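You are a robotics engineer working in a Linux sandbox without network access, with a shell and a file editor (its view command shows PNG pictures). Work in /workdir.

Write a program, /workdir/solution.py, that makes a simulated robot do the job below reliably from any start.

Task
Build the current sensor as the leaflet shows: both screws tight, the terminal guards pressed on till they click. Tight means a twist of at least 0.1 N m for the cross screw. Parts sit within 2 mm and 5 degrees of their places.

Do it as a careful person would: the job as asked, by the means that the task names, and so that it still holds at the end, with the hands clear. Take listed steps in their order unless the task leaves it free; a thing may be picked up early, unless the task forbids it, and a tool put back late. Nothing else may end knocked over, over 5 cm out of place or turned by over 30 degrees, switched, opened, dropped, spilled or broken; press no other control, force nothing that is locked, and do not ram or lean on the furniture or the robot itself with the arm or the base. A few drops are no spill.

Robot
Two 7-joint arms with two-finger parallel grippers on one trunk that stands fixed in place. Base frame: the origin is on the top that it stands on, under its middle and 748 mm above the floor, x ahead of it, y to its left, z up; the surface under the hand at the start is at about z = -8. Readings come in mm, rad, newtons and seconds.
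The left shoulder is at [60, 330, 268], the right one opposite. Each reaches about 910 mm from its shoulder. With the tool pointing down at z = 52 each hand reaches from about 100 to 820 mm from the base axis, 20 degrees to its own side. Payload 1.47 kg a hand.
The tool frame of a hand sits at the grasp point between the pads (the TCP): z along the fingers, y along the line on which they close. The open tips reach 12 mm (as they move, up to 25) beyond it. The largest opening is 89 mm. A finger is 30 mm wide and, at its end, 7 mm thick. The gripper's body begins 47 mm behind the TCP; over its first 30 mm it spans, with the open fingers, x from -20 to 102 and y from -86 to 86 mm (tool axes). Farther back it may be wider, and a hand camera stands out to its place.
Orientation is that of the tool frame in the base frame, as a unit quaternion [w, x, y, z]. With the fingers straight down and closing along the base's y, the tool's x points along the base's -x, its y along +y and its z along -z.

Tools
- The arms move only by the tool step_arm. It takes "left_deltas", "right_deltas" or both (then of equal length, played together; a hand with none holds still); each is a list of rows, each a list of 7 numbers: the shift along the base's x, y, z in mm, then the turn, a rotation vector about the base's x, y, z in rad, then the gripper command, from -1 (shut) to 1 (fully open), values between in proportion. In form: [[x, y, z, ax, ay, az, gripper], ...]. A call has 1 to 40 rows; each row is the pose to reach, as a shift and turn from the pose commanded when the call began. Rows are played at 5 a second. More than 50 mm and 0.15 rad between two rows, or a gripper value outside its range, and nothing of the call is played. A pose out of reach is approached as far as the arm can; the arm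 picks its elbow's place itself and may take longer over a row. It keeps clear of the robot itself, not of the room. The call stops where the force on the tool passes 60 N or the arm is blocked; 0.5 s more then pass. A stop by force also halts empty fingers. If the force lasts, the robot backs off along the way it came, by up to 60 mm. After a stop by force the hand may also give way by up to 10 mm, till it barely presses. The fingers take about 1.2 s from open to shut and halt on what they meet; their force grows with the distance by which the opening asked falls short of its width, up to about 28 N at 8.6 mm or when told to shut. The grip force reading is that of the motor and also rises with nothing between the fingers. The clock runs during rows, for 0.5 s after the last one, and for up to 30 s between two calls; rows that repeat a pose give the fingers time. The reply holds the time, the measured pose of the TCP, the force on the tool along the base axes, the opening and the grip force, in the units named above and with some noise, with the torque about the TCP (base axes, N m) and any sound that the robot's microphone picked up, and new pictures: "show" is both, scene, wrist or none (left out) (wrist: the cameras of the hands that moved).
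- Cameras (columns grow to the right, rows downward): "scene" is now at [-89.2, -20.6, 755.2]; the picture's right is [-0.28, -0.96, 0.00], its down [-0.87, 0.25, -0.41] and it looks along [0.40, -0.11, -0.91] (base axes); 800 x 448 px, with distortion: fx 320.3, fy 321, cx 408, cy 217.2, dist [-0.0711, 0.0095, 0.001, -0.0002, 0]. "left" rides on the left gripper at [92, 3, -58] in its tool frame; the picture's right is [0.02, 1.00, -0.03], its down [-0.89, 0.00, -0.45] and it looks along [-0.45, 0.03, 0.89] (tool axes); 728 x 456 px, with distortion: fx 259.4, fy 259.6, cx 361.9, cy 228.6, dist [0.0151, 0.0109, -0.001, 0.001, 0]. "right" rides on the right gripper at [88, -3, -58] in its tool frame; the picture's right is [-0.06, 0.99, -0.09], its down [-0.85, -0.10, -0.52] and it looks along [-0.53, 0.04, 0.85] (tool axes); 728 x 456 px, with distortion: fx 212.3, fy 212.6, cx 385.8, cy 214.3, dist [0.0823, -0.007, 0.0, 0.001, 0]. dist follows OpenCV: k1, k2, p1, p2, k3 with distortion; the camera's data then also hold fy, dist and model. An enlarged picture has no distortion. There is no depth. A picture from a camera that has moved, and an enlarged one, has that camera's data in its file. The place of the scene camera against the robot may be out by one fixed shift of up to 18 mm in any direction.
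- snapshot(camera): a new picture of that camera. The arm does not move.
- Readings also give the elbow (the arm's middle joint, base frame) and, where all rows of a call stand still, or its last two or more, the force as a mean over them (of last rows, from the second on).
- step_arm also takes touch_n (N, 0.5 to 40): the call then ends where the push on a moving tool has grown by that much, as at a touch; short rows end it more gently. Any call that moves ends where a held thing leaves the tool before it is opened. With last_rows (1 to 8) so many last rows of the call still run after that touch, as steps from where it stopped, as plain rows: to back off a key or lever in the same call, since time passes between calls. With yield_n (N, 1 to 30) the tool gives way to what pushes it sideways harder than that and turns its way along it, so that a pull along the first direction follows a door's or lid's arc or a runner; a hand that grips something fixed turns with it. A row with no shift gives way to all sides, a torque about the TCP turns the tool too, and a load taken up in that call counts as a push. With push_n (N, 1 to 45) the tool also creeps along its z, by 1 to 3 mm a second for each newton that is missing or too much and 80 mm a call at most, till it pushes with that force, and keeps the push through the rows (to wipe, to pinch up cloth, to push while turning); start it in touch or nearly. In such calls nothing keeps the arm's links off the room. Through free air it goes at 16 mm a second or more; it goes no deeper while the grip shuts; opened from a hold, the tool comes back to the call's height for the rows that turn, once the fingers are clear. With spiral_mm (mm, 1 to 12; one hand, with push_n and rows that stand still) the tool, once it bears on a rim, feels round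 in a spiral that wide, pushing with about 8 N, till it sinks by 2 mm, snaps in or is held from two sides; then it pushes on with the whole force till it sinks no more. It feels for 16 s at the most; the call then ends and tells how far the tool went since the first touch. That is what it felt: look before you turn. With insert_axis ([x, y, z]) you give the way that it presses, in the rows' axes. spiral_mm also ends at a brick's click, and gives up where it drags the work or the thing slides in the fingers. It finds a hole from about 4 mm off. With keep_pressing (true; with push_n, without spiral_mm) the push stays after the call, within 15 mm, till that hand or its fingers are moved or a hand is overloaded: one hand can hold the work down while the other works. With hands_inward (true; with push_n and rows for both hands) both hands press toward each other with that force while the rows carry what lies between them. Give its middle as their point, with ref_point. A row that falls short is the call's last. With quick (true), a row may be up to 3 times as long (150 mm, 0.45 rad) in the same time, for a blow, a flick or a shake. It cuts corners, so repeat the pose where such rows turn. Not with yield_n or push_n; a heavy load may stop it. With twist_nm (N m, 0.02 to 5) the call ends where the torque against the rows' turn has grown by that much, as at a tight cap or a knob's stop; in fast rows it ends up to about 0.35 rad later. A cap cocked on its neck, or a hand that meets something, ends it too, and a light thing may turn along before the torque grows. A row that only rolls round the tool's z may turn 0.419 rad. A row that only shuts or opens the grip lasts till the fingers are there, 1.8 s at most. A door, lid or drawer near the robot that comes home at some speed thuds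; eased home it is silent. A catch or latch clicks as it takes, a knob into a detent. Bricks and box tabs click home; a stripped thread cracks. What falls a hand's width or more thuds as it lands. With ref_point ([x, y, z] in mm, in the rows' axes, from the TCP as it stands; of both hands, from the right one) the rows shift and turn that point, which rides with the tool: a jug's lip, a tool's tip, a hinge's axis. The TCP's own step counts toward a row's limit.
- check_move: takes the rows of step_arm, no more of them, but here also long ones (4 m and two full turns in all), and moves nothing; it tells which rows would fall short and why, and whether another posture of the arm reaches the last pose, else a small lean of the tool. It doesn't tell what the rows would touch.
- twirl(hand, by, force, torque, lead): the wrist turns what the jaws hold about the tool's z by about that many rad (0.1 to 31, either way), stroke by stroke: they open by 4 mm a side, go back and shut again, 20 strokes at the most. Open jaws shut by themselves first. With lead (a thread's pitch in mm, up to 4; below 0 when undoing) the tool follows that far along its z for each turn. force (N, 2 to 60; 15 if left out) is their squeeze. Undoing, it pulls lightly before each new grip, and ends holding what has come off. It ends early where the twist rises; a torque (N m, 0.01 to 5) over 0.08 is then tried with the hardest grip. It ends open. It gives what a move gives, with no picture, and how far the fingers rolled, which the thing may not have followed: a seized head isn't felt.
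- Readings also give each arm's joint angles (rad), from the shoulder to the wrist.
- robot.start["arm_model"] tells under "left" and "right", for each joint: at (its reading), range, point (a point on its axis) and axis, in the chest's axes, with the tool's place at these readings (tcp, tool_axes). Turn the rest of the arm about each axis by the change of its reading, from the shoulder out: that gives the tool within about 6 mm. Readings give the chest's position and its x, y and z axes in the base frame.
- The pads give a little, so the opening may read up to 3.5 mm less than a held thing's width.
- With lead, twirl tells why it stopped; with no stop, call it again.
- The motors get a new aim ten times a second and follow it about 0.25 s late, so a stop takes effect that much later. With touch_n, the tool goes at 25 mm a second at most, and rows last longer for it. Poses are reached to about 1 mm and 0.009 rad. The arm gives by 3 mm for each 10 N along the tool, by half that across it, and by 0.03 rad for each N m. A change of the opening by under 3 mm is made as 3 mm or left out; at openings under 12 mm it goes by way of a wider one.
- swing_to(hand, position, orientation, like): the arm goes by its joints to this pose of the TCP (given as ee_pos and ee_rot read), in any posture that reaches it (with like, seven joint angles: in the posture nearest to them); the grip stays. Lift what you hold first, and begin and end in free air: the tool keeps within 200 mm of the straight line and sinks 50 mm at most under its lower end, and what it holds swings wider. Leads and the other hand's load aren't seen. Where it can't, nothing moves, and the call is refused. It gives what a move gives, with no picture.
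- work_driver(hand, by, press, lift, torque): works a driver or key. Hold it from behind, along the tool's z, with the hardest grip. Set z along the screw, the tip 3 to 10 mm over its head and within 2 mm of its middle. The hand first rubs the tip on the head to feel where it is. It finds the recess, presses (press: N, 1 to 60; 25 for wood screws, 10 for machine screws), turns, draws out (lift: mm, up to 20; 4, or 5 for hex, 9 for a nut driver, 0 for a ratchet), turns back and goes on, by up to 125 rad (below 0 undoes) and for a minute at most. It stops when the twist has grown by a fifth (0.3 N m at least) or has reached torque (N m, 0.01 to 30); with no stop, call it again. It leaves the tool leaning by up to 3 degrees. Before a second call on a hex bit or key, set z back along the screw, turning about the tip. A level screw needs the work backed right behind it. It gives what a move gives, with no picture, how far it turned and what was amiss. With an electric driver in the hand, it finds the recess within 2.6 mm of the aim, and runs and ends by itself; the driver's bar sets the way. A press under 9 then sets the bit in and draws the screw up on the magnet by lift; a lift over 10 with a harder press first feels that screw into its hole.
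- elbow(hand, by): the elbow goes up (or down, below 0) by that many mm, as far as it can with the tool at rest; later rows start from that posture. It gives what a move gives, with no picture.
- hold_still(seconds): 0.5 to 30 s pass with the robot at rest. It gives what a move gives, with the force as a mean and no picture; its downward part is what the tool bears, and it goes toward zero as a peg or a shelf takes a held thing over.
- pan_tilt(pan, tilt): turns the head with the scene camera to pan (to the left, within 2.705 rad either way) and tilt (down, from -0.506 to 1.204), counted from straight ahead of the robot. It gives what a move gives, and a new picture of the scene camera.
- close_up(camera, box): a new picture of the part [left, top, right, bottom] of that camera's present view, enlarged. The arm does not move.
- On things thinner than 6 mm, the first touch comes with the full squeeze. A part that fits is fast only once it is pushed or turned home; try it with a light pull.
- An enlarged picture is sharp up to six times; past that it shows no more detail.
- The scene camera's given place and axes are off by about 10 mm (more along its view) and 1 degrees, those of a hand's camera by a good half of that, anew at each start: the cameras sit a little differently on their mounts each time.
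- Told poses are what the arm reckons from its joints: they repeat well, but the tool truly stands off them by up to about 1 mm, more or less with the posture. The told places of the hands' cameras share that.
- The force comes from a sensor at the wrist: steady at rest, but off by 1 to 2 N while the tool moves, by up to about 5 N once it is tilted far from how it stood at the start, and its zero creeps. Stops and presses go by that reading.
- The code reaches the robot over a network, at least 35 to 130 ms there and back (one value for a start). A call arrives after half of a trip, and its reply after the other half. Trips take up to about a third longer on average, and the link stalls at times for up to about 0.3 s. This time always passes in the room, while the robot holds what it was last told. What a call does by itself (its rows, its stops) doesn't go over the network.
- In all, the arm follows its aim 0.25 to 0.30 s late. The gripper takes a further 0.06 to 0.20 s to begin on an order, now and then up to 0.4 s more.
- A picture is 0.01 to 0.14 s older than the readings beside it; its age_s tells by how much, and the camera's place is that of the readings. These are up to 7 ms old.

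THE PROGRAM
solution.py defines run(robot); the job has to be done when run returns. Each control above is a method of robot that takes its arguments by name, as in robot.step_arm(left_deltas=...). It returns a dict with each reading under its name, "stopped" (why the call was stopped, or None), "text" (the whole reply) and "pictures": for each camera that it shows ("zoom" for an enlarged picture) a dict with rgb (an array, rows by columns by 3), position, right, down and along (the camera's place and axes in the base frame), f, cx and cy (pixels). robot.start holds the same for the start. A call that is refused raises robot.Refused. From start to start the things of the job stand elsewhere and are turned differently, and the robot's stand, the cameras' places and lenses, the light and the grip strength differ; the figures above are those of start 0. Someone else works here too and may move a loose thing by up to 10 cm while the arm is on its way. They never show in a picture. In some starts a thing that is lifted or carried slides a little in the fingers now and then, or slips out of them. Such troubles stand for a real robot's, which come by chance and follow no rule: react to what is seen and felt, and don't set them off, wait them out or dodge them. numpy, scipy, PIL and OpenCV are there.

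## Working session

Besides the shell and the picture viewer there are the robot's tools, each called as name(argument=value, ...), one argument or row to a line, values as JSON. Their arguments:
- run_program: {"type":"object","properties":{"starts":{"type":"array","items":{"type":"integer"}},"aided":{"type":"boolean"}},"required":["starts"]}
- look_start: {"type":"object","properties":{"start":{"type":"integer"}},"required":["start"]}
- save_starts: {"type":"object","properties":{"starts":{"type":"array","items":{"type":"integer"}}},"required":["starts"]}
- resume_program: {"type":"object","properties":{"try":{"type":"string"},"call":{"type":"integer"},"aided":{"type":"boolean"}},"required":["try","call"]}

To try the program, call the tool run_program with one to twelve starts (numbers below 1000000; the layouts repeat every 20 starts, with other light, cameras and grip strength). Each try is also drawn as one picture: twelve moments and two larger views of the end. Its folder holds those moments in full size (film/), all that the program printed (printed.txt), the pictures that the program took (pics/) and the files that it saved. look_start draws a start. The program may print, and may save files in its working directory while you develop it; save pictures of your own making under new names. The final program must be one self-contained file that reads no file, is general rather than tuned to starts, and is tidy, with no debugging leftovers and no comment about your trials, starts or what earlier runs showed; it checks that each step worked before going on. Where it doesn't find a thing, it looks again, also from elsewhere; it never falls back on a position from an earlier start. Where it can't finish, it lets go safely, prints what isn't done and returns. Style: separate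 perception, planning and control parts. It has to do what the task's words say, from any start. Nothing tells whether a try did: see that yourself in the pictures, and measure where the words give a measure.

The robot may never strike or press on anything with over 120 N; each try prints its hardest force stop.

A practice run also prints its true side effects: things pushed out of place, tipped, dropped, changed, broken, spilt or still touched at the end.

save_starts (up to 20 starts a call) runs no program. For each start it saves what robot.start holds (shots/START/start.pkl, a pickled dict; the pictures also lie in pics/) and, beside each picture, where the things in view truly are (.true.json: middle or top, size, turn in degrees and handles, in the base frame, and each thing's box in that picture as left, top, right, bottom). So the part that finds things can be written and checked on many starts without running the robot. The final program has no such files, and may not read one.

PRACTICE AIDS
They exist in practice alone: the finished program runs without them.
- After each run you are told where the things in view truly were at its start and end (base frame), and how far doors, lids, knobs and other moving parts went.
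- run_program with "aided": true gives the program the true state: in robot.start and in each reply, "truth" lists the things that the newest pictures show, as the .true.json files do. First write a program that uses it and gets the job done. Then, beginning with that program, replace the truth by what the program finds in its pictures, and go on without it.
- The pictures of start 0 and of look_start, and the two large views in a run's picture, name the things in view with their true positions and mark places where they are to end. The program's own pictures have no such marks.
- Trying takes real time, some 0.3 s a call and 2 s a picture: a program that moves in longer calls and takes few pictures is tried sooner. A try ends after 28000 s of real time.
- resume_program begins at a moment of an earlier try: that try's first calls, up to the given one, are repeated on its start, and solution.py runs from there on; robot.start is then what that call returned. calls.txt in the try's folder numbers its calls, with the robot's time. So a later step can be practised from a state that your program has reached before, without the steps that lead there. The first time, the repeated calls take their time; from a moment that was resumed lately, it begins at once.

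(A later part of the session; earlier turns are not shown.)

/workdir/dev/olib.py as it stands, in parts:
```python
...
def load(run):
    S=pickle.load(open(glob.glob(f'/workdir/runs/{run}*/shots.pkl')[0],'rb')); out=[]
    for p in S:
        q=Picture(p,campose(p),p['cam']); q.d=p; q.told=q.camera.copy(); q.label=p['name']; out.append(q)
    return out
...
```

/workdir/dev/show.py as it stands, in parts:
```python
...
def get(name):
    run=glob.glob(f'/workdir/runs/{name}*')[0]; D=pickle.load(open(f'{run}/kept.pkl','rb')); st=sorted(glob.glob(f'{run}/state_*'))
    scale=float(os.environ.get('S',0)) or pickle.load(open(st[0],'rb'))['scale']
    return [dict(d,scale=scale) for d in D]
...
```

```bash
cd /workdir; cat src/17_kinds.py; grep -n -i "guard" src/16_models.py
```

```text
NONE = (0, 0)
HALF_TURN = turn(np.pi * EZ)


class Kind:
    """A kind of thing: its model, how it looks from above and how it may lie.

    A pattern lists frames round one middle: colour, weight, outer half sizes and inner half sizes.
    A rest is a height and a turn; odd rests are those of a thing that has tumbled.
    """

    def __init__(self, name, count, shape, pattern, rests=((0, 0 * EZ),), odd_rests=(), same=(HALF_TURN,), sized=True):
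        self.name, self.count, self.shape, self.pattern, self.sized = name, count, shape, pattern, sized
        self.rests, self.odd_rests = rests, odd_rests
        self.colour = pattern[0][0]
        self.symmetries = [np.eye(4), *same]
        self.rest = turn(rests[0][1])
        self.small = np.ptp(shape.bounds, axis=0).max() < 40
        self.round = len(shape.rounds) > 0 and not shape.rounds[:, :2].any()


def rack_kind(name, half_span, half_length, height):
    rails = (half_span + 4, half_length), (half_span - 4, 99)
    pattern = (("light", 1.2, *rails), ("light", -0.6, (half_span - 8, half_length), (99, 8)),
               ("light", -0.6, (half_span + 18, half_length + 14), (half_span + 10, half_length + 6)))
    return Kind(name, 1, rack_shape(half_span, half_length, height), pattern, sized=False)


SCREW_LEAN = 1.32
ON_OTHER_FACES = [(0, k * QUARTER * EX) for k in (1, 2)] + [(0, QUARTER * EY)]
CORE = Kind("core", 3, core_shape(),
            (("other", 1, (11, 8), NONE), ("other", -0.7, (31, 28), (23, 20)), ("blue", -1, (11, 8), NONE),
             ("warm", -1, (11, 8), NONE), ("light", -0.35, (11, 8), NONE)), odd_rests=ON_OTHER_FACES)
BAR = Kind("bar", 3, bar_shape(), (("warm", 1, (47, 5), NONE), ("warm", -0.6, (60, 15), (53, 10))),
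           [(0, 0 * EY), (12, 0 * EY), (0, 0.13 * EY), (0, -0.13 * EY), (0, 0.21 * EY), (0, -0.21 * EY)],
           [(0, k * angle * EX) for k in SIGNS for angle in (0.6, 0.95)] + [(0, QUARTER * EX)],
           (HALF_TURN, turn(np.pi * EX), turn(np.pi * EY)))
BLOCK = Kind("sensing block", 3, block_shape(), (("blue", 1.1, (11, 9), NONE), ("blue", -1, (27, 25), (20, 18))),
             odd_rests=ON_OTHER_FACES)
BOARD = Kind("board", 1, board_shape(),
             (("laminate", 0.6, (60, 19), NONE), ("laminate", -0.5, (71, 29), (65, 23)),
              ("rim", 0.7, (64, 22.5), (61, 19.5)), *[(c, -0.3, (60, 19), NONE) for c in ("grey", "blue", "warm")]),
             [(0, 0 * EY), (4, 0 * EY), (10, 0 * EY)] + [(0, k * v) for k in SIGNS for v in (0.1 * EY, 0.17 * EX)],
             same=())
HOOD = Kind("hood", 1, hood_shape(), (("light", 1, (78, 24), NONE), ("light", -0.9, (100, 46), (92, 38))), same=())
SCREW = Kind("screw", 2, screw_shape(),
             (("other", 1.1, (4, 4), NONE), ("other", -0.8, (16, 16), (11, 11)), ("blue", -1, (4, 4), NONE),
              ("warm", -1, (4, 4), NONE)), [(0, SCREW_LEAN * EY)], [(0, np.pi * EY)], same=())
GUARD = Kind("terminal guard", 2, guard_shape(), (("warm", 1, (52, 6), NONE), ("warm", -0.6, (66, 19), (59, 13))),
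             odd_rests=[(0, k * 0.11 * EY) for k in SIGNS] + [(10, 0 * EY)] + ON_OTHER_FACES[:2])
DRIVER = Kind("screwdriver", 1, driver_shape().scaled(0.99),
              (("dark", 0.35, (28, 11), NONE), ("warm", 0.8, (50, 8), (34, 99)), ("warm", -1, (25, 11), NONE)),
              [(0, QUARTER * EY)], same=())
HOLDER = Kind("screw holder", 1, holder_shape(), (("light", 1, (32, 12), NONE), ("light", -1.5, (47, 27), (40, 20))),
              sized=False)
KINDS = (rack_kind("bar rack", 28.1, 62.2, 12.0), rack_kind("board rack", 45.1, 20.0, 10.0), HOLDER, DRIVER,
         HOOD, BOARD, GUARD, BAR, BLOCK, CORE, SCREW)
FIXTURE_PATTERN = (("dark", 0.3, (78, 46), NONE), ("blue", -0.4, (78, 46), NONE), ("light", 0.25, (96, 62), (88, 54)),
                   ("dark", -0.2, (96, 62), (88, 54)), ("blue", 0.45, (111, 60), (98, 60)),
                   ("blue", -0.3, (125, 80), (114, 72)))
6:BAR_THICKNESS, GUARD_HEIGHT, HOOD_HEIGHT, HOOD_WALL, HOOD_PAD = 3.75, 13.23, 21.6, 2.84, 5.65
106:def guard_shape():
108:    top = lifted(rectangle(54.3, 6.4), GUARD_HEIGHT - 0.2)
```

```bash
cd /workdir; cat dev/show.py; python3 - <<'E'
import pickle
K=pickle.load(open('/workdir/runs/063_start409/kept.pkl','rb'))
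print(type(K),len(K))
for i,k in enumerate(K):
    if isinstance(k,dict): 
        if 1100<k.get('call',0)<1430: print(i,k.get('label'),k.get('call'),list(k.keys()))
    else: print(k[0] if i<3 else '',end='')
E
```

```text
# show.py RUN label [indices] | show.py RUN:call RUN:call ... : overlays of kept pictures
exec(open('/workdir/dev/olib.py').read())
def get(name):
    run=glob.glob(f'/workdir/runs/{name}*')[0]; D=pickle.load(open(f'{run}/kept.pkl','rb')); st=sorted(glob.glob(f'{run}/state_*'))
    scale=float(os.environ.get('S',0)) or pickle.load(open(st[0],'rb'))['scale']
    return [dict(d,scale=scale) for d in D]
if ':' in sys.argv[1]:
    D=[]
    for a in sys.argv[1:]:
        name,calls=a.split(':'); A=get(name)
        for c in calls.split(','):
            lab=c.rstrip('0123456789'); n=int(c[len(lab):]); D.append(min((d for d in A if d['label'].startswith(lab)),key=lambda d:abs(d['n']-n)))
            if D[-1]['label']=='tip': D[-1:]=[d for d in A if d['n']==D[-1]['n']]
else:
    D=[d for d in get(sys.argv[1]) if d['label'] in sys.argv[2].split(',')]
    if len(sys.argv)<4: print([d['n'] for d in D]); sys.exit()
    D=[D[int(i)] for i in sys.argv[3].split(',')]
ims=[]
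for d in D:
    p=unpack(d); scale=d['scale']; sh=next((k.shape for k in KINDS if k.name==d.get('kind')),base_shape()).scaled(scale)
    im=draw(p,[(sh,d['fit'])]+[(globals()[n+'_shape']().scaled(scale),T) for n,T in d.get('more',[])] if 'fit' in d and not os.environ.get('RAW') else [],2 if p.size[0]<1000 else 1,float(os.environ.get('G',0.8))); cv2.putText(im,f"{d['label']} #{d['n']}",(8,30),0,1,(0,255,255),2); ims.append(im)
n=len(ims); cols=1 if n==1 else 2 if n<=4 else 3; mont(ims,cols,{1:1000,2:640,3:500}[cols])
<class 'list'> 719
```

```bash
cd /workdir; RAW=1 python3 dev/show.py 063_start409:look1153,look1198,held1212,held1218,look1303,held1317,held1323,look1410,look1422
```

```text
(no output)
```

View /workdir/pics/m.png

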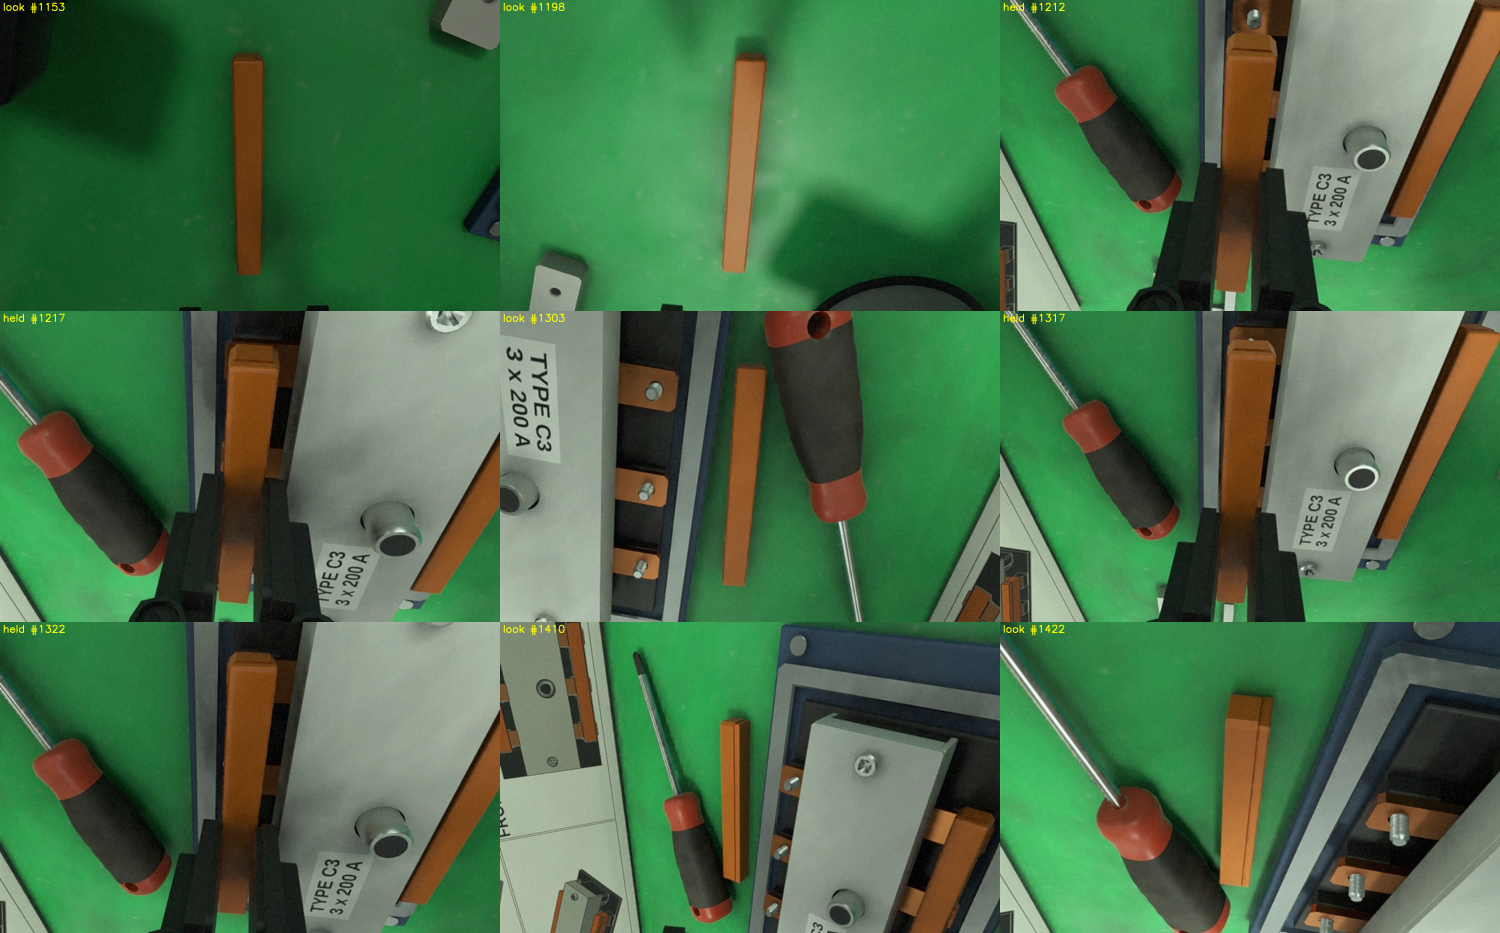

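```bash
cd /workdir; cat src/18_world.py; sed -n 1,60p src/16_models.py; sed -n 100,125p src/16_models.py
```

```text
# ----------------------------------------------------------------------------------------------
# What is known about the table
# ----------------------------------------------------------------------------------------------

# Grades of trust in a thing that was seen, by the share of its edges that the pictures confirm.
PLAIN, CERTAIN, SURE, LIKELY, ODD_REST_DOUBT = 0.75, 0.68, 0.55, 0.33, 0.12
CEILING = 880.0


class Thing:
    """A thing on the table: its kind, its model and the pose in which it was last seen."""

    def __init__(self, kind, shape, T, trust=1.0):
        self.kind, self.shape, self.pose, self.trust = kind, shape, T, trust
        self.seat = None
        self.measured = self.secured = self.tight = False

    @property
    def centre(self):
        return apply(self.pose, np.mean(self.shape.bounds, 0))

    @property
    def radius(self):
        return norm(np.diff(self.shape.bounds, axis=0)) / 2

    @property
    def screen(self):
        return self.shape, self.pose


def box_distance(points, low, high):
    outside = np.maximum(np.subtract(low, points), points - high)
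    return np.linalg.norm(np.maximum(outside, 0), axis=-1) + np.minimum(outside.max(-1), 0)


def post_distance(points, x, y, radius, top):
    return np.maximum(np.hypot(points[..., 0] - x, points[..., 1] - y) - radius, points[..., 2] - top)


def mast_distance(points):
    """How far points are from the mast that bears the scene camera, with its foot and bracket."""
    lean = -0.14 * np.maximum(points[..., 2] - 100, 0)
    return np.min([post_distance(points, 0, 0, 50, 38), post_distance(points, 0, 0, 37, 100),
                   box_distance(points, (-105, -21, 80), (75, 21, 107)), post_distance(points, lean, 0, 28, 900),
                   np.linalg.norm(points - (-110, 0, 760), axis=-1) - 90], 0)


def column_distance(points, sides=SIGNS):
    """How far points are from the columns on which the arms stand."""
    return np.min([[post_distance(points, 60, 330 * k, 52, 330), post_distance(points, 60, 330 * k, 64, 25),
                    post_distance(points, -5, 330 * k, 45, 70),
                    box_distance(points, (-30, 330 * k - 66, -20), (137, 330 * k + 66, 0))] for k in sides], (0, 1))


class Backdrop:
    """The leaflet, the bins and the shelves behind the fixture, as a field of distances in the fixture's frame."""

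    STEP, NEAREST, SHELVES = 10.0, 130.0, 430.0
    X, Y, Z = np.arange(-750, 751, STEP), np.arange(-100, 451, STEP), np.arange(-10, 401, STEP)

    def __init__(self, front=165.0, bins=False):
        """For each x, front tells at which y the table ends being free, and bins whether a bin stands there."""
        depth = self.Y - np.broadcast_to(front, self.X.shape)[:, None]
        walls = np.minimum(42 + ndimage.maximum_filter1d(depth, 7, axis=0), 76)
        heights = np.where(np.reshape(bins, (-1, 1)), walls, np.minimum(1.5 * depth, 290))
        heights = np.where(self.Y >= self.SHELVES, 1e3, np.where(depth < 0, -99, heights))
        self.field = ndimage.distance_transform_edt(self.Z > heights[..., None], self.STEP) - 3

    def distance(self, points):
        cells = (np.reshape(points, (-1, 3)) - (self.X[0], self.Y[0], self.Z[0])) / self.STEP
        return ndimage.map_coordinates(self.field, cells.T, order=1, mode="nearest").reshape(np.shape(points)[:-1])


class World:
    """What is known about the table and the things on it."""

    def __init__(self):
        self.table = -5.0
        self.scale = 1.0
        self.fixture, self.base = Thing(None, fixture_shape(), np.eye(4)), Thing(None, base_shape(), np.eye(4))
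        self.things = [self.fixture, self.base]
        self.backdrop = Backdrop()
        self.base_home, self.homes = None, {}
        self.surveyed = False
        self.empty_spots, self.strays = [], []

    def resize(self, scale):
        self.base.shape = self.base.shape.scaled(scale / self.scale)
        self.scale = scale

    def shape(self, kind):
        return kind.shape.scaled(self.scale if kind.sized else 1.0)

    def loose(self, kind):
        return [thing for thing in self.things if thing.kind is kind and thing.seat is None]

    def fitted(self, kind=None):
        return [thing for thing in self.things if thing.seat is not None and kind in (None, thing.kind)]

    def fitted_at(self, kind, seat):
        return next((t for t in self.fitted(kind) if norm(t.seat[:2, 3] - seat[:2, 3]) < 5), None)

    def forget(self, thing):
        """Gives a thing up for lost; if that was close to the sensor, it may lie on it."""
        self.things = [t for t in self.things if t is not thing]
        self.surveyed = False
        if self.on_fixture(thing.centre, 30):
            self.strays.append(thing)

    def is_ruled_out(self, thing):
        misses = sum(thing.kind is kind and norm((thing.centre - spot)[:2]) < 12 for kind, spot in self.empty_spots)
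        return misses >= (3 if thing.trust > CERTAIN else 1)

    def take_note(self, found):
        """Adds things that were found; of each kind the likeliest stay."""
        found = [thing for thing in found if not self.is_ruled_out(thing)]
        for kind in KINDS:
            new = [thing for thing in found if thing.kind is kind]
            known = [old for old in self.loose(kind) if all(norm(old.centre - t.centre) > 14 for t in new)]
            ranked = sorted(known + new, key=lambda t: -t.trust)
            self.things = [t for t in self.things if t not in self.loose(kind)]
            self.things += ranked[:kind.count - len(self.fitted(kind))]

    def on_fixture(self, point, margin=0.0):
        return (np.abs(apply(inverse(self.fixture.pose), point)) < self.fixture.shape.bounds[1] + margin)[:2].all()

    def near(self, point, reach, skip=()):
        return [t for t in self.things if t not in skip and norm(t.centre - point) < reach + t.radius]

    def move_base(self, T):
        self.base.pose = T
        for thing in self.fitted():
            thing.pose = T @ thing.seat

    def backdrop_distance(self, points):
        return self.backdrop.distance(apply(inverse(self.fixture.pose), points))

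    def wall_distance(self, points):
        """How far points are from the mast, the arms' columns and the backdrop."""
        return np.min([mast_distance(points), column_distance(points), self.backdrop_distance(points)], 0)

    def is_open(self, point):
        """Whether a part could lie at this point of the table."""
        point = np.append(point[:2], self.table)
        free = min(self.wall_distance(point), point[0] + 40)
        return free > 3 and abs(apply(inverse(self.fixture.pose), point)[0]) < 620

    def room_distance(self, points):
        """How far points are from the table top and from all that is tall, but for the arms."""
        z = points[..., 2]
        return np.min([z - self.table, CEILING - z, mast_distance(points), self.backdrop_distance(points)], 0)

    def work_distance(self, points):
        """How far points are from the space that the parts on the table and the finished sensor may take up."""
        low, high = self.fixture.shape.bounds
        sensor = box_distance(apply(inverse(self.fixture.pose), points), low, (*high[:2], 65))
        return np.minimum(sensor, points[..., 2] - self.table - 35)

    def distance(self, points, skip=()):
        """How far points are from the room, the arms' columns and the boxes round the things."""
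        found = np.minimum(self.room_distance(points), column_distance(points))
        low = points[..., 2] < self.table + 130
        for thing in self.things:
            if thing not in skip and low.any():
                local = apply(inverse(thing.pose), points[low])
                found[low] = np.minimum(found[low], box_distance(local, *thing.shape.bounds))
        return found
SIGNS = (-1, 1)

# Sizes at scale 1. The base's x runs along it, its y toward the two pins, its z up from its underside.
PITCH, STUD_Y, PIN, SCREW_X = 42.52, 41.6, (21.26, 14.18), 70.4
FLOOR_Z, PEDESTAL_Z, STUD_Z, LEDGE_Z, TOWER_Z = 3.8, 10.45, 23.16, 28.3, 32.43
BAR_THICKNESS, GUARD_HEIGHT, HOOD_HEIGHT, HOOD_WALL, HOOD_PAD = 3.75, 13.23, 21.6, 2.84, 5.65
CONNECTOR_Y, CONNECTOR_RADIUS = -7.55, 7.0
HEAD_RADIUS, HEAD_HEIGHT, SHANK, SHAFT = 5.15, 3.8, 11.33, 92.0
PLATE_THICKNESS = 10.0
FULL_GAP = 88.8


def base_shape():
    s = Shape(2.5)
    s.prism(rectangle(81.2, 49.08), 0, FLOOR_Z, "t")
    for x in (-PITCH, 0, PITCH):
        s.loop(lifted(rectangle(17.05, 10.73, x), 7.93))
        s.loop(lifted(rectangle(15.3, 8.75, x), 7.93))
        for k in SIGNS:
            s.prism(rectangle(8.34, 7.89, x, k * 40.21), FLOOR_Z, PEDESTAL_Z, "ts")
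            s.cylinder(x, k * STUD_Y, PEDESTAL_Z + 4, STUD_Z - 1, 2.82, edges="s")
            s.circle(x, k * STUD_Y, STUD_Z, 1.89)
    for k in SIGNS:
        s.cylinder(k * PIN[0], PIN[1], FLOOR_Z, LEDGE_Z, 3.73)
        s.cylinder(k * PIN[0], PIN[1], LEDGE_Z, 33.0, 1.86, edges="s")
        s.prism(rectangle(7.12, 23.26, k * SCREW_X, 0, 1.9), FLOOR_Z, TOWER_Z, "ts")
        s.prism(rectangle(1.79, 20.69, k * 61.48), FLOOR_Z, LEDGE_Z, "ts")
        s.circle(k * SCREW_X, 0, TOWER_Z - 0.6, 2.9)
    return s


def fixture_shape():
    """The blue plate with its frame; the origin lies on the plate, under the base."""
    s = Shape(4.0)
    x, y = 87.55, 53.45
    s.prism(rectangle(x + 24.5, y + 12.5), -PLATE_THICKNESS, 0, "t")
    s.loop(lifted(rectangle(x, y), 4.55))
    s.loop(lifted(rectangle(x + 8.82, y + 8.82, chamfer=3.08), 4.55))
    for k in SIGNS:
        s.prism(rectangle(4.4, y + 5.7, k * (x + 4.41)), 0, 4.55, "")
        s.prism(rectangle(x + 5.7, 4.4, 0, k * (y + 4.41)), 0, 4.55, "")
        for j in SIGNS:
            s.cylinder(k * (x + 16.79), j * (y + 0.67), 0, 2.62, 4.38, edges="t")
    return s


def core_shape():
    s = Shape(1.0)
    x, y, gap, floor, top = 14.12, 7.52, 8.52, 5.62, 22.65
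    outline = [(-x, 0), (x, 0), (x, top), (gap, top), (gap, floor), (-gap, floor), (-gap, top), (-x, top)]
    for k in SIGNS:
        s.loop([(a, k * y, b) for a, b in outline])
        s.prism(rectangle((x - gap) / 2, y, k * (x + gap) / 2), 0, top, "")
    for a, b in outline:
        s.line((a, -y, b), (a, y, b))
    s.prism(rectangle(x, y), 0, floor, "")
    return s


def bar_shape():
        s.line((-x, k * y, 0), (x, k * y, 0))
        for j in SIGNS:
            s.line((j * x, k * y, 0), (j * x, k * y, HOOD_HEIGHT))
    return s


def guard_shape():
    s = Shape(1.5)
    top = lifted(rectangle(54.3, 6.4), GUARD_HEIGHT - 0.2)
    s.solid([*lifted(rectangle(54.8, 6.6), 9.45), *top])
    s.loop(top)
    s.prism(rectangle(54.8, 6.55, chamfer=1.85), 0, 9.45, "bs")
    for x in (-PITCH, 0, PITCH):
        s.circle(x, 0, 0, 3.25)
    return s


def screw_shape():
    """The origin lies under the head, z points from the tip to the head."""
    s = Shape(0.6)
    s.cylinder(0, 0, 0, HEAD_HEIGHT - 1, HEAD_RADIUS, edges="sb")
    s.cylinder(0, 0, HEAD_HEIGHT - 1, HEAD_HEIGHT, HEAD_RADIUS, 4.07, edges="t")
    s.cylinder(0, 0, 1 - SHANK, 0, 2.79, edges="s")
    s.cylinder(0, 0, -SHANK, 1 - SHANK, 1.94, 2.79, edges="b")
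    return s
```

```bash
cd /workdir; cat src/44_grasps.py
```

```text
# ----------------------------------------------------------------------------------------------
# Planning: where the parts go and how they are held
# ----------------------------------------------------------------------------------------------

class Stage:
    """One step of the leaflet: the seats in the base, and how far over its seat a part first meets a guide."""

    def __init__(self, kind, places, entry, yaw=0.0, touch=5.0):
        self.kind, self.places, self.entry, self.yaw, self.touch = kind, np.array(places, float), entry, yaw, touch

    def seat(self, number, scale):
        return pose(self.places[number] * scale, rot(self.yaw * EZ))


WIDEST = 60.0
PHASES = (0, -PITCH, PITCH)
BAR_TOP, HOOD_TOP = PEDESTAL_Z + BAR_THICKNESS, TOWER_Z + HOOD_PAD
STAGES = (Stage(CORE, [(x, 0, FLOOR_Z) for x in PHASES], 4.5),
          Stage(BAR, [(x, 0, PEDESTAL_Z) for x in PHASES], 16.0, QUARTER),
          Stage(BLOCK, [(x, 0, BAR_TOP) for x in PHASES], 12.5),
          Stage(BOARD, [(0, 0, LEDGE_Z)], 6.0),
          Stage(HOOD, [(0, 0, HOOD_TOP - HOOD_HEIGHT)], 19.0),
          Stage(SCREW, [(k * SCREW_X, 0, TOWER_Z + SHANK) for k in SIGNS], HOOD_PAD, touch=3.0),
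          Stage(GUARD, [(0, k * STUD_Y, STUD_Z - 2) for k in SIGNS], 2.0))


def underneath(stage, seat, scale):
    """The stage before this one and the numbers of its parts on which a part at this seat comes to lie, in pairs."""
    return [(below, number) for below in STAGES[:STAGES.index(stage)][-1:] for number in range(below.kind.count)
            if 1 in (stage.kind.count, below.kind.count) or abs(below.seat(number, scale)[0, 3] - seat[0, 3]) < 5]


class Hold:
    """A way to hold a thing: the fingertips' pose in its frame, its width there, and how it can be laid down."""

    def __init__(self, tips, width, cost=0.0, rest=None):
        self.tips, self.tool = tips, backed(tips, tip_reach(width))
        self.width, self.cost, self.rest = width, cost, rest


def fitting_holds(thing, scale):
    """The holds in which a part can be put into the base."""
    width, both_ways = np.ptp(thing.shape.bounds[:, 1]), (0, np.pi)
    if thing.kind is CORE:
        return [Hold(tool_down((0, 0, z), yaw), width, cost) for z, cost in ((11, 0), (15.5, 1)) for yaw in both_ways]
    if thing.kind is BAR:
        return [Hold(tool_down((-x * scale * np.cos(yaw), 0, z), yaw), width, 0.1 * abs(x - 34) + z)
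                for x in (27, 34, 42, 50) for z in (-1, 0.4) for yaw in both_ways]
    if thing.kind is BLOCK:
        return [Hold(tool_down((0, 0, z), yaw), width, cost) for z, cost in ((3, 0), (7, 1)) for yaw in both_ways]
    if thing.kind is BOARD:
        return [Hold(tool_down((0, CONNECTOR_Y * scale, 6), yaw), 2 * CONNECTOR_RADIUS * scale, 1 - np.sin(yaw))
                for yaw in np.arange(8) * np.pi / 4]
    if thing.kind is HOOD:
        return [Hold(tool_down((x, 0, 11), yaw), width, 0.04 * abs(x)) for x in (0, -20, 20) for yaw in both_ways]
    if thing.kind is SCREW:
        return [Hold(tool_down((0, 0, 1.5 * scale), 0, SCREW_LEAN) @ pose((11.3, 0, 5.4 * scale - 0.4)), width)]
    return [Hold(tool_down((x, 0, GUARD_HEIGHT * scale - 4), yaw), width, 0.05 * abs(x))
            for x in (0, -15, 15) for yaw in both_ways]


def finger_ends(width, spare):
    """Points round the ends of the fingers, from the middle between the tips."""
    arc = [(k * (12 + 4 * np.sin(a)), 4 * np.cos(a) - 4) for k in SIGNS for a in np.linspace(0, QUARTER, 4)]
    return np.array([(x, k * (width / 2 + spare + 7), z) for x, z in arc for k in SIGNS])


def cross_section(thing, across):
    """Points on the face that a pad meets when it comes along this axis."""
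    if thing.kind is SCREW:
        return np.array([HEAD_HEIGHT / 3 * EZ])
    middle = thing.shape.bounds.mean(0)
    grid = np.array(box_corners(*(np.arange(low + 1, high, 2) for low, high in thing.shape.bounds.T)))
    face = grid[(grid @ across > (grid @ across).max() - 1) & (thing.shape.distance(grid) < 0)]
    return face - np.outer((face - middle) @ across, across)


def quarter_turns(thing, up):
    """How often a thing with this side up must be tipped in the hand till it is upright."""
    wanted = max(((thing.kind.rest @ same)[2, :3] for same in thing.kind.symmetries), key=lambda v: v @ up)
    width = np.ptp(thing.shape.bounds, axis=0) @ np.abs(np.cross(up, wanted))
    return 0 if up @ wanted > 0.9 else 1 if up @ wanted > -0.5 and width < WIDEST else 2


def landings(thing, across, up):
    """The ways to let go of a thing that is held along an axis: on a face or tipped toward it; each with a cost."""
    def rest(top):
        return pose(rotation=np.array([np.cross(across, top), across, top]))

    found = []
    for top in [thing.kind.rest[2, :3]] if thing.kind.round else [v for v in AXES if v @ across == 0 and v @ up > -0.5]:
        cost = 5 * quarter_turns(thing, top)
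        if cost and thing.kind is BAR:
            found += [(1, turn(k * 0.4 * EX) @ rest(top)) for k in SIGNS if top[1]]
            continue
        found.append((cost, rest(top)))
        if top @ up < 0.3 and thing.kind.small:
            found.append((cost + 1, rest(rot(1.12 * unit(np.cross(up, top))) @ up)))
    return found


def rough_holds(thing, table):
    """Holds by any two faces, to lay a thing down elsewhere and, if it has tumbled, more nearly upright."""
    size, up = np.ptp(thing.shape.bounds, axis=0), thing.pose[2, :3]
    corners, holds = np.vstack(thing.shape.corners), []
    for across in (EY, -EY) if thing.kind.round else AXES:
        width, down = abs(size @ across), unit(across * (across @ up) - up)
        if abs(across @ up) > 0.72 or width > WIDEST:
            continue
        down = next((v for v in AXES if v @ down > 0.94 and not thing.kind.round), down)
        face, along = cross_section(thing, across), np.cross(across, down)
        middle, length = (face.min(0) + face.max(0)) / 2, np.ptp(face @ along)
        slides, pitches = np.linspace(-1, 1, 7 if length > 50 else 5), (0, -0.5, 0.5, 1.05)
        for (cost, rest), slide, pitch in itertools.product(landings(thing, across, -down), slides, pitches):
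            tips = pose(middle, np.column_stack([along, across, down]) @ rot(pitch * EY))
            tips = shifted(tips, slide * (max(length / 2 - 7, 0) * along + 11.3 * tips[:3, 0]))
            top, ends = rest[2, :3], apply(tips, finger_ends(width, 5))
            if not -0.65 < np.arctan2(tips[:3, 0] @ top, -tips[:3, 2] @ top) < 1.15:
                continue
            floors = (up, table - thing.pose[2, 3]), (top, (corners @ top).min())
            deepest = min(7, *(((ends @ v).min() - floor) / max(-tips[:3, 2] @ v, 0.1) for v, floor in floors))
            for less in (0.2, 4, 8, 12):
                T = backed(tips, less - deepest)
                under_pad = box_distance(apply(inverse(T), face), (-12, -99, -99), (12, 99, -4)) < 2.5
                if under_pad.sum() >= min(len(face), 8):
                    holds.append(Hold(T, width, cost + 1.5 * abs(slide) + abs(pitch) + 0.3 * less, rest))
    return holds + skewed(holds, up) + endwise_holds(thing, table) if thing.kind.round else holds


def endwise_holds(thing, table):
    """Holds of a lying screw by its two ends, which need no room beside it."""
    if abs(thing.pose[2, 2]) > 0.5:
        return []
    yaw, lowest = np.arctan2(*thing.pose[1::-1, 2]), apply(thing.pose, np.vstack(thing.shape.corners))[:, 2].min()
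    tips = [(tool_down((*thing.centre[:2], max(lowest, table)), yaw + k * QUARTER) @ pose(slide * EX), abs(slide))
            for k in SIGNS for slide in (0, -6, 6, -10, 10, -12, 12)]
    return [Hold(inverse(thing.pose) @ T, np.ptp(thing.shape.bounds[:, 2]), 4 + slide / 6) for T, slide in tips]


def skewed(holds, up):
    """More holds for a round thing: from all sides if it stands, a little askew if it lies."""
    stands = abs(up[2]) > 0.9
    spins = [turn(k * np.pi / 12 * EZ) for k in range(1, 12)] if stands else [turn(k * 0.3 * up) for k in SIGNS]
    return [Hold(spin @ h.tips, h.width, h.cost + 1, h.rest @ inverse(spin)) for h in holds for spin in spins]


def nose_holds(scale):
    """Holds across the front of the screwdriver's handle, with the camera toward the tip."""
    return [Hold(turn(roll * EZ) @ turn(-QUARTER * EY) @ tool_down((14 * scale, 0, 15 * abs(roll) - 10), np.pi),
                 26 * scale, 5 * abs(roll)) for roll in (0, -0.3, 0.3)]


def rear_hold(scale, side):
    """The hold of the screwdriver from behind."""
    return Hold(tool_down((0, 0, 55 * scale), -side * QUARTER), 28.4 * scale)


def meeting_pose(side):
    """The screwdriver's pose when it changes hands; its handle leans toward this side."""
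    return pose((340, 0, 200), rot(EZ * side * (QUARTER + 0.3)) @ rot(0.5 * EY))


def presenting_pose(planner, point):
    """A tool pose beside the fixture in which a point of the tool frame lies toward the other arm."""
    y = planner.world.fixture.pose[1, 3]
    yaw = np.arctan2(point[1], point[0]) - planner.side * QUARTER
    tools = [tool_down((300, y - np.copysign(200, y), 150), yaw + spin) for spin in (0, -0.4, 0.4)]
    return min(tools, key=lambda T: planner.effort(T, 0))


@functools.lru_cache(None)
def finger_points(width, opening):
    """Points on the fingers and their links, both at the opening and shut on the width."""
    return np.vstack([surface_points(box, 3.5 if k < 4 else 10) for gap in (width, opening)
                      for k, box in enumerate(hand_boxes(gap)[:6])])


def finger_room(world, tool, width, opening, skip):
    """The least distance of the fingers from the things round them; the tips may just touch what lies below."""
    points = apply(tool, finger_points(round(width), round(opening))) + 1.3 * EZ
    points = points[points[:, 2] < world.table + 75]
    return min([t.shape.distance(apply(inverse(t.pose), points)).min(initial=99)
                for t in world.near(tool[:3, 3], 70, skip)], default=99)


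def standoff(world, tool, opening, thing):
    """How far back along its fingers the hand can go from this pose without meeting the room."""
    distances, hand = np.arange(0, 131, 10), hand_points(round(opening), 17.0)
    points = carried([backed(tool, d) for d in distances], hand)
    free = world.wall_distance(points).min(1) > 6
    if not free[0] or world.distance(points[0, hand[:, 2] < -25], [thing]).min() < 2:
        return 0
    return distances[np.append(free, False).argmin() - 1]


class Plan:
    """Which arm takes which thing in which hold, the place to which it brings it, and the tool's way there."""

    def __init__(self, arm, thing, hold, opening, cost=0.0, place=None, way=()):
        self.arm, self.thing, self.hold, self.opening = arm, thing, hold, opening
        self.cost, self.place, self.way = cost, place, way

    @property
    def tool(self):
        return self.thing.pose @ self.hold.tool


def cheapest(plans):
    return min((plan for plan in plans if plan and plan.cost < np.inf), key=lambda plan: plan.cost, default=None)


def parts_round(world, things):
    """The loose parts next to these things, the nearest first."""
    def gap(part):
        return min(norm(part.centre - thing.centre) - thing.radius for thing in things) - part.radius

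    return sorted((t for stage in STAGES for t in world.loose(stage.kind) if t not in things and gap(t) < 15), key=gap)


def wedged_onto(world, thing):
    """The long parts that reach into this one."""
    def depth(other):
        return -box_distance(apply(inverse(thing.pose) @ other.pose, other.shape.points), *thing.shape.bounds).min()

    long_parts = [t for t in parts_round(world, [thing]) if not t.kind.small and t.trust > SURE]
    return [t for t in long_parts if depth(t) > 1.5 and not thing.kind.small]


def burdens(world, thing):
    """The loose things that lie on this one."""
    def lies_on(other):
        points = apply(inverse(thing.pose) @ other.pose, other.shape.points)
        over = points[box_distance(points[:, :2], *thing.shape.bounds[:, :2]) < -2]
        return len(over) > 8 and over[:, 2].mean() > thing.shape.corners[0][:, 2].max() + 1

    raised = [t for t in parts_round(world, [thing]) if t.pose[2, 3] > world.table + 0.8]
    return [t for t in raised if not t.kind.small and lies_on(t)]


def free_holds(world, thing, holds):
    """The best of the holds for which the hand has room, each with a cost and an opening."""
    found = []
    for hold in sorted(holds, key=lambda h: h.cost):
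        tool = thing.pose @ hold.tool
        lowest = apply(tool, finger_ends(hold.width, 2) + tip_reach(hold.width) * EZ)[:, 2].min()
        if lowest < world.table - 0.9 or sum(norm(rotvec(inverse(h.tool) @ hold.tool)) < 0.1 for _, h, _ in found) > 2:
            continue
        room, spare = max((min(finger_room(world, tool, hold.width, hold.width + 2 * spare, [thing]), spare), spare)
                          for spare in (2.5, 5) if hold.width + 2 * spare > 12)
        distance = standoff(world, tool, hold.width + 2 * spare, thing) if room > 0.8 else 0
        if distance >= 50:
            found.append((hold.cost + 5 / room + 0.01 * (130 - distance), hold, hold.width + 2 * spare))
    return sorted(found, key=first)


def plan_carrying(planners, world, thing, holds, places):
    """The best plan to take a thing in one of the holds to one of the places(planner, hold), or None."""
    best = Plan(None, thing, None, 0, np.inf)
    for (cost, hold, opening), (arm, planner) in itertools.product(free_holds(world, thing, holds), planners.items()):
        tool = thing.pose @ hold.tool
        cost += planner.effort(tool, 60) if cost + 3 < best.cost else np.inf
        if cost + 2.5 >= best.cost:
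            continue
        loaded = planner.holding(hold.width, thing, inverse(hold.tool))
        goals = sorted(((cost + extra + planner.effort(place @ hold.tool, 50), place)
                        for extra, place in places(planner, hold)), key=first)
        for least, place in goals[:6]:
            if least + 2 < best.cost:
                strain, way = loaded.carriage(tool, place @ hold.tool)
                best = cheapest([best, Plan(arm, thing, hold, opening, least + 0.6 * strain, place, way)]) or best
    return cheapest([best])


def plan_fitting(planners, world, thing, seat):
    """The best plan to take a part and put it on its seat."""
    turns = [turn(k * np.pi / 8 * EZ) for k in range(16)] if thing.kind is SCREW else thing.kind.symmetries[:2]

    def has_room(tool, width):
        wrist = apply(inverse(world.base.pose), backed(tool, 90)[:3, 3])
        over_hood = box_distance(wrist[:2], *world.shape(HOOD).bounds[:, :2]) < 30
        return finger_room(world, tool, width, width + 3, [thing]) > -1.2 and not (over_hood and thing.kind is SCREW)

    def seats(_, hold):
        places = [world.base.pose @ seat @ same for same in turns]
        return [(0, place) for place in places if has_room(place @ hold.tool, hold.width)]

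    return plan_carrying(planners, world, thing, fitting_holds(thing, world.scale), seats)


def free_places(world, thing, hold):
    """Poses on free patches of the table in which the thing can be laid down from this hold, each with a cost.

    The screwdriver is best laid where both arms get at it.
    """
    spots = np.array(box_corners(np.arange(160, 541, 20), np.arange(-460, 461, 20), [world.table + 5]), float)
    others = [box_distance(apply(inverse(t.pose), spots), *t.shape.bounds) for t in world.things if t is not thing]
    room = np.min([world.wall_distance(spots) - 60, *others], 0) - thing.radius
    costs = np.linalg.norm(spots - thing.centre, axis=1) / 300 + np.abs(spots[:, 0] - 320) / 150
    costs += np.maximum(45 - room, 0) / 6 + np.maximum(np.abs(spots[:, 1]) - 180, 0) / 15 * (thing.kind is DRIVER)
    rest, places = thing.kind.rest if hold.rest is None else hold.rest, []
    yaw = heading(thing.pose @ hold.tool @ turn(QUARTER * EZ)) - heading(rest @ hold.tool @ turn(QUARTER * EZ))
    for _ in range(5):
        spot, cost = spots[costs.argmin()], costs.min()
        costs[np.linalg.norm(spots - spot, axis=1) < 90] = np.inf
        for spin in (0, -0.8, 0.8, -1.6, 1.6):
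            T = resting_pose(thing.kind, thing.shape, (0, rotvec(rest)), spot - 5 * EZ, yaw + spin)
            if standoff(world, T @ hold.tool, hold.width + 10, thing) >= 50:
                places.append((cost + 0.4 * abs(spin), T))
    return places


def plan_moving(planners, world, thing):
    """The best plan to lay a thing on a free patch of the table."""
    holds = nose_holds(world.scale) if thing.kind is DRIVER else rough_holds(thing, world.table)
    return plan_carrying(planners, world, thing, holds, lambda _, hold: free_places(world, thing, hold))


def gaps_round(world, thing, shift):
    """How far the edges of a thing would be from all else, if it were shifted like that."""
    points = apply(thing.pose, thing.shape.points[::2]) + shift + EZ
    others = world.near(points[0], 2 * thing.radius + 25, [thing])
    gaps = [t.shape.distance(apply(inverse(t.pose), points)) for t in others]
    return np.minimum(np.min([world.wall_distance(points), *gaps], 0), 25)


def free_shifts(world, thing):
    """The shifts by which a thing can slide, each with a cost that falls with the room that it gains."""
    now = gaps_round(world, thing, 0)
    for yaw in heading(world.fixture.pose) + np.arange(24) * np.pi / 12:
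        for length in range(5, 136, 5):
            gaps = gaps_round(world, thing, length * rot(yaw * EZ) @ EX)
            if gaps.min() < min(now.min(), 2) - 0.5:
                break
            if length % 15 == 0 and gaps.mean() > min(now.mean() + 2, 24):
                yield 0.03 * length - 0.5 * gaps.mean(), yaw, length


def pushing_holds(thing, yaw, table):
    """The poses of the shut fingers behind a thing that is to be pushed in this direction."""
    frame = pose((*thing.centre[:2], 0), rot(yaw * EZ))
    corners = apply(inverse(frame) @ thing.pose, np.vstack(thing.shape.corners))
    (rear, _, bottom), height = corners.min(0), np.ptp(corners[:, 2])
    for k, offset in itertools.product(range(4), (0, -1, 1)):
        behind, aside = (10, 9) if k % 2 else (19, 3)
        tips = tool_down((rear - behind, offset * aside, max(bottom, table) + min(0.4 * height, 6.5)), k * QUARTER)
        yield Hold(inverse(thing.pose) @ frame @ tips, 0, abs(offset) - k % 2)


def plan_pushing(planners, world, thing):
    """The best plan to push a thing with the shut fingers to where there is more room round it."""
    plans = []
    for cost, yaw, length in sorted(free_shifts(world, thing)):
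        places = [shifted(thing.pose, d * rot(yaw * EZ) @ EX) for d in range(0, length + 1, 15)]
        for hold in pushing_holds(thing, yaw, world.table) if len(plans) < 20 else ():
            tools = [place @ hold.tool for place in places]
            if all(finger_room(world, T, 0, 0, [thing]) > 1 and standoff(world, T, 0, thing) >= 50 for T in tools):
                efforts = {arm: max(planner.effort(tools[i], 50) for i in (0, -1)) for arm, planner in planners.items()}
                plans += [Plan(arm, thing, hold, 0, cost + hold.cost + effort, places[-1])
                          for arm, effort in efforts.items() if effort < np.inf]
    return cheapest(plans)


def driving_effort(planner, screw):
    """How awkward it is for an arm to stand the screwdriver on a screw."""
    return min(planner.effort(tool_down(screw.pose[:3, 3] + 185 * EZ, k * QUARTER), 45) for k in range(4))


def plan_handing(planners, world, driver, efforts):
    """The best plan to bring the screwdriver to the other hand, given the effort of working it for each side."""
    def meetings(planner, _):
        return [(efforts[-planner.side], meeting_pose(-planner.side))]

    return plan_carrying(planners, world, driver, nose_holds(world.scale), meetings)


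def plan_returning(planners, world, driver):
    """The best plan to bring the screwdriver to where it lay at first."""
    return plan_carrying(planners, world, driver, nose_holds(world.scale), lambda *_: [(0, world.homes[DRIVER])])


def easiest(planners, tools):
    """Of the arms and the tool poses, the pair that is least awkward."""
    return min(itertools.product(planners, tools), key=lambda pair: planners[pair[0]].effort(pair[1], 40))
```

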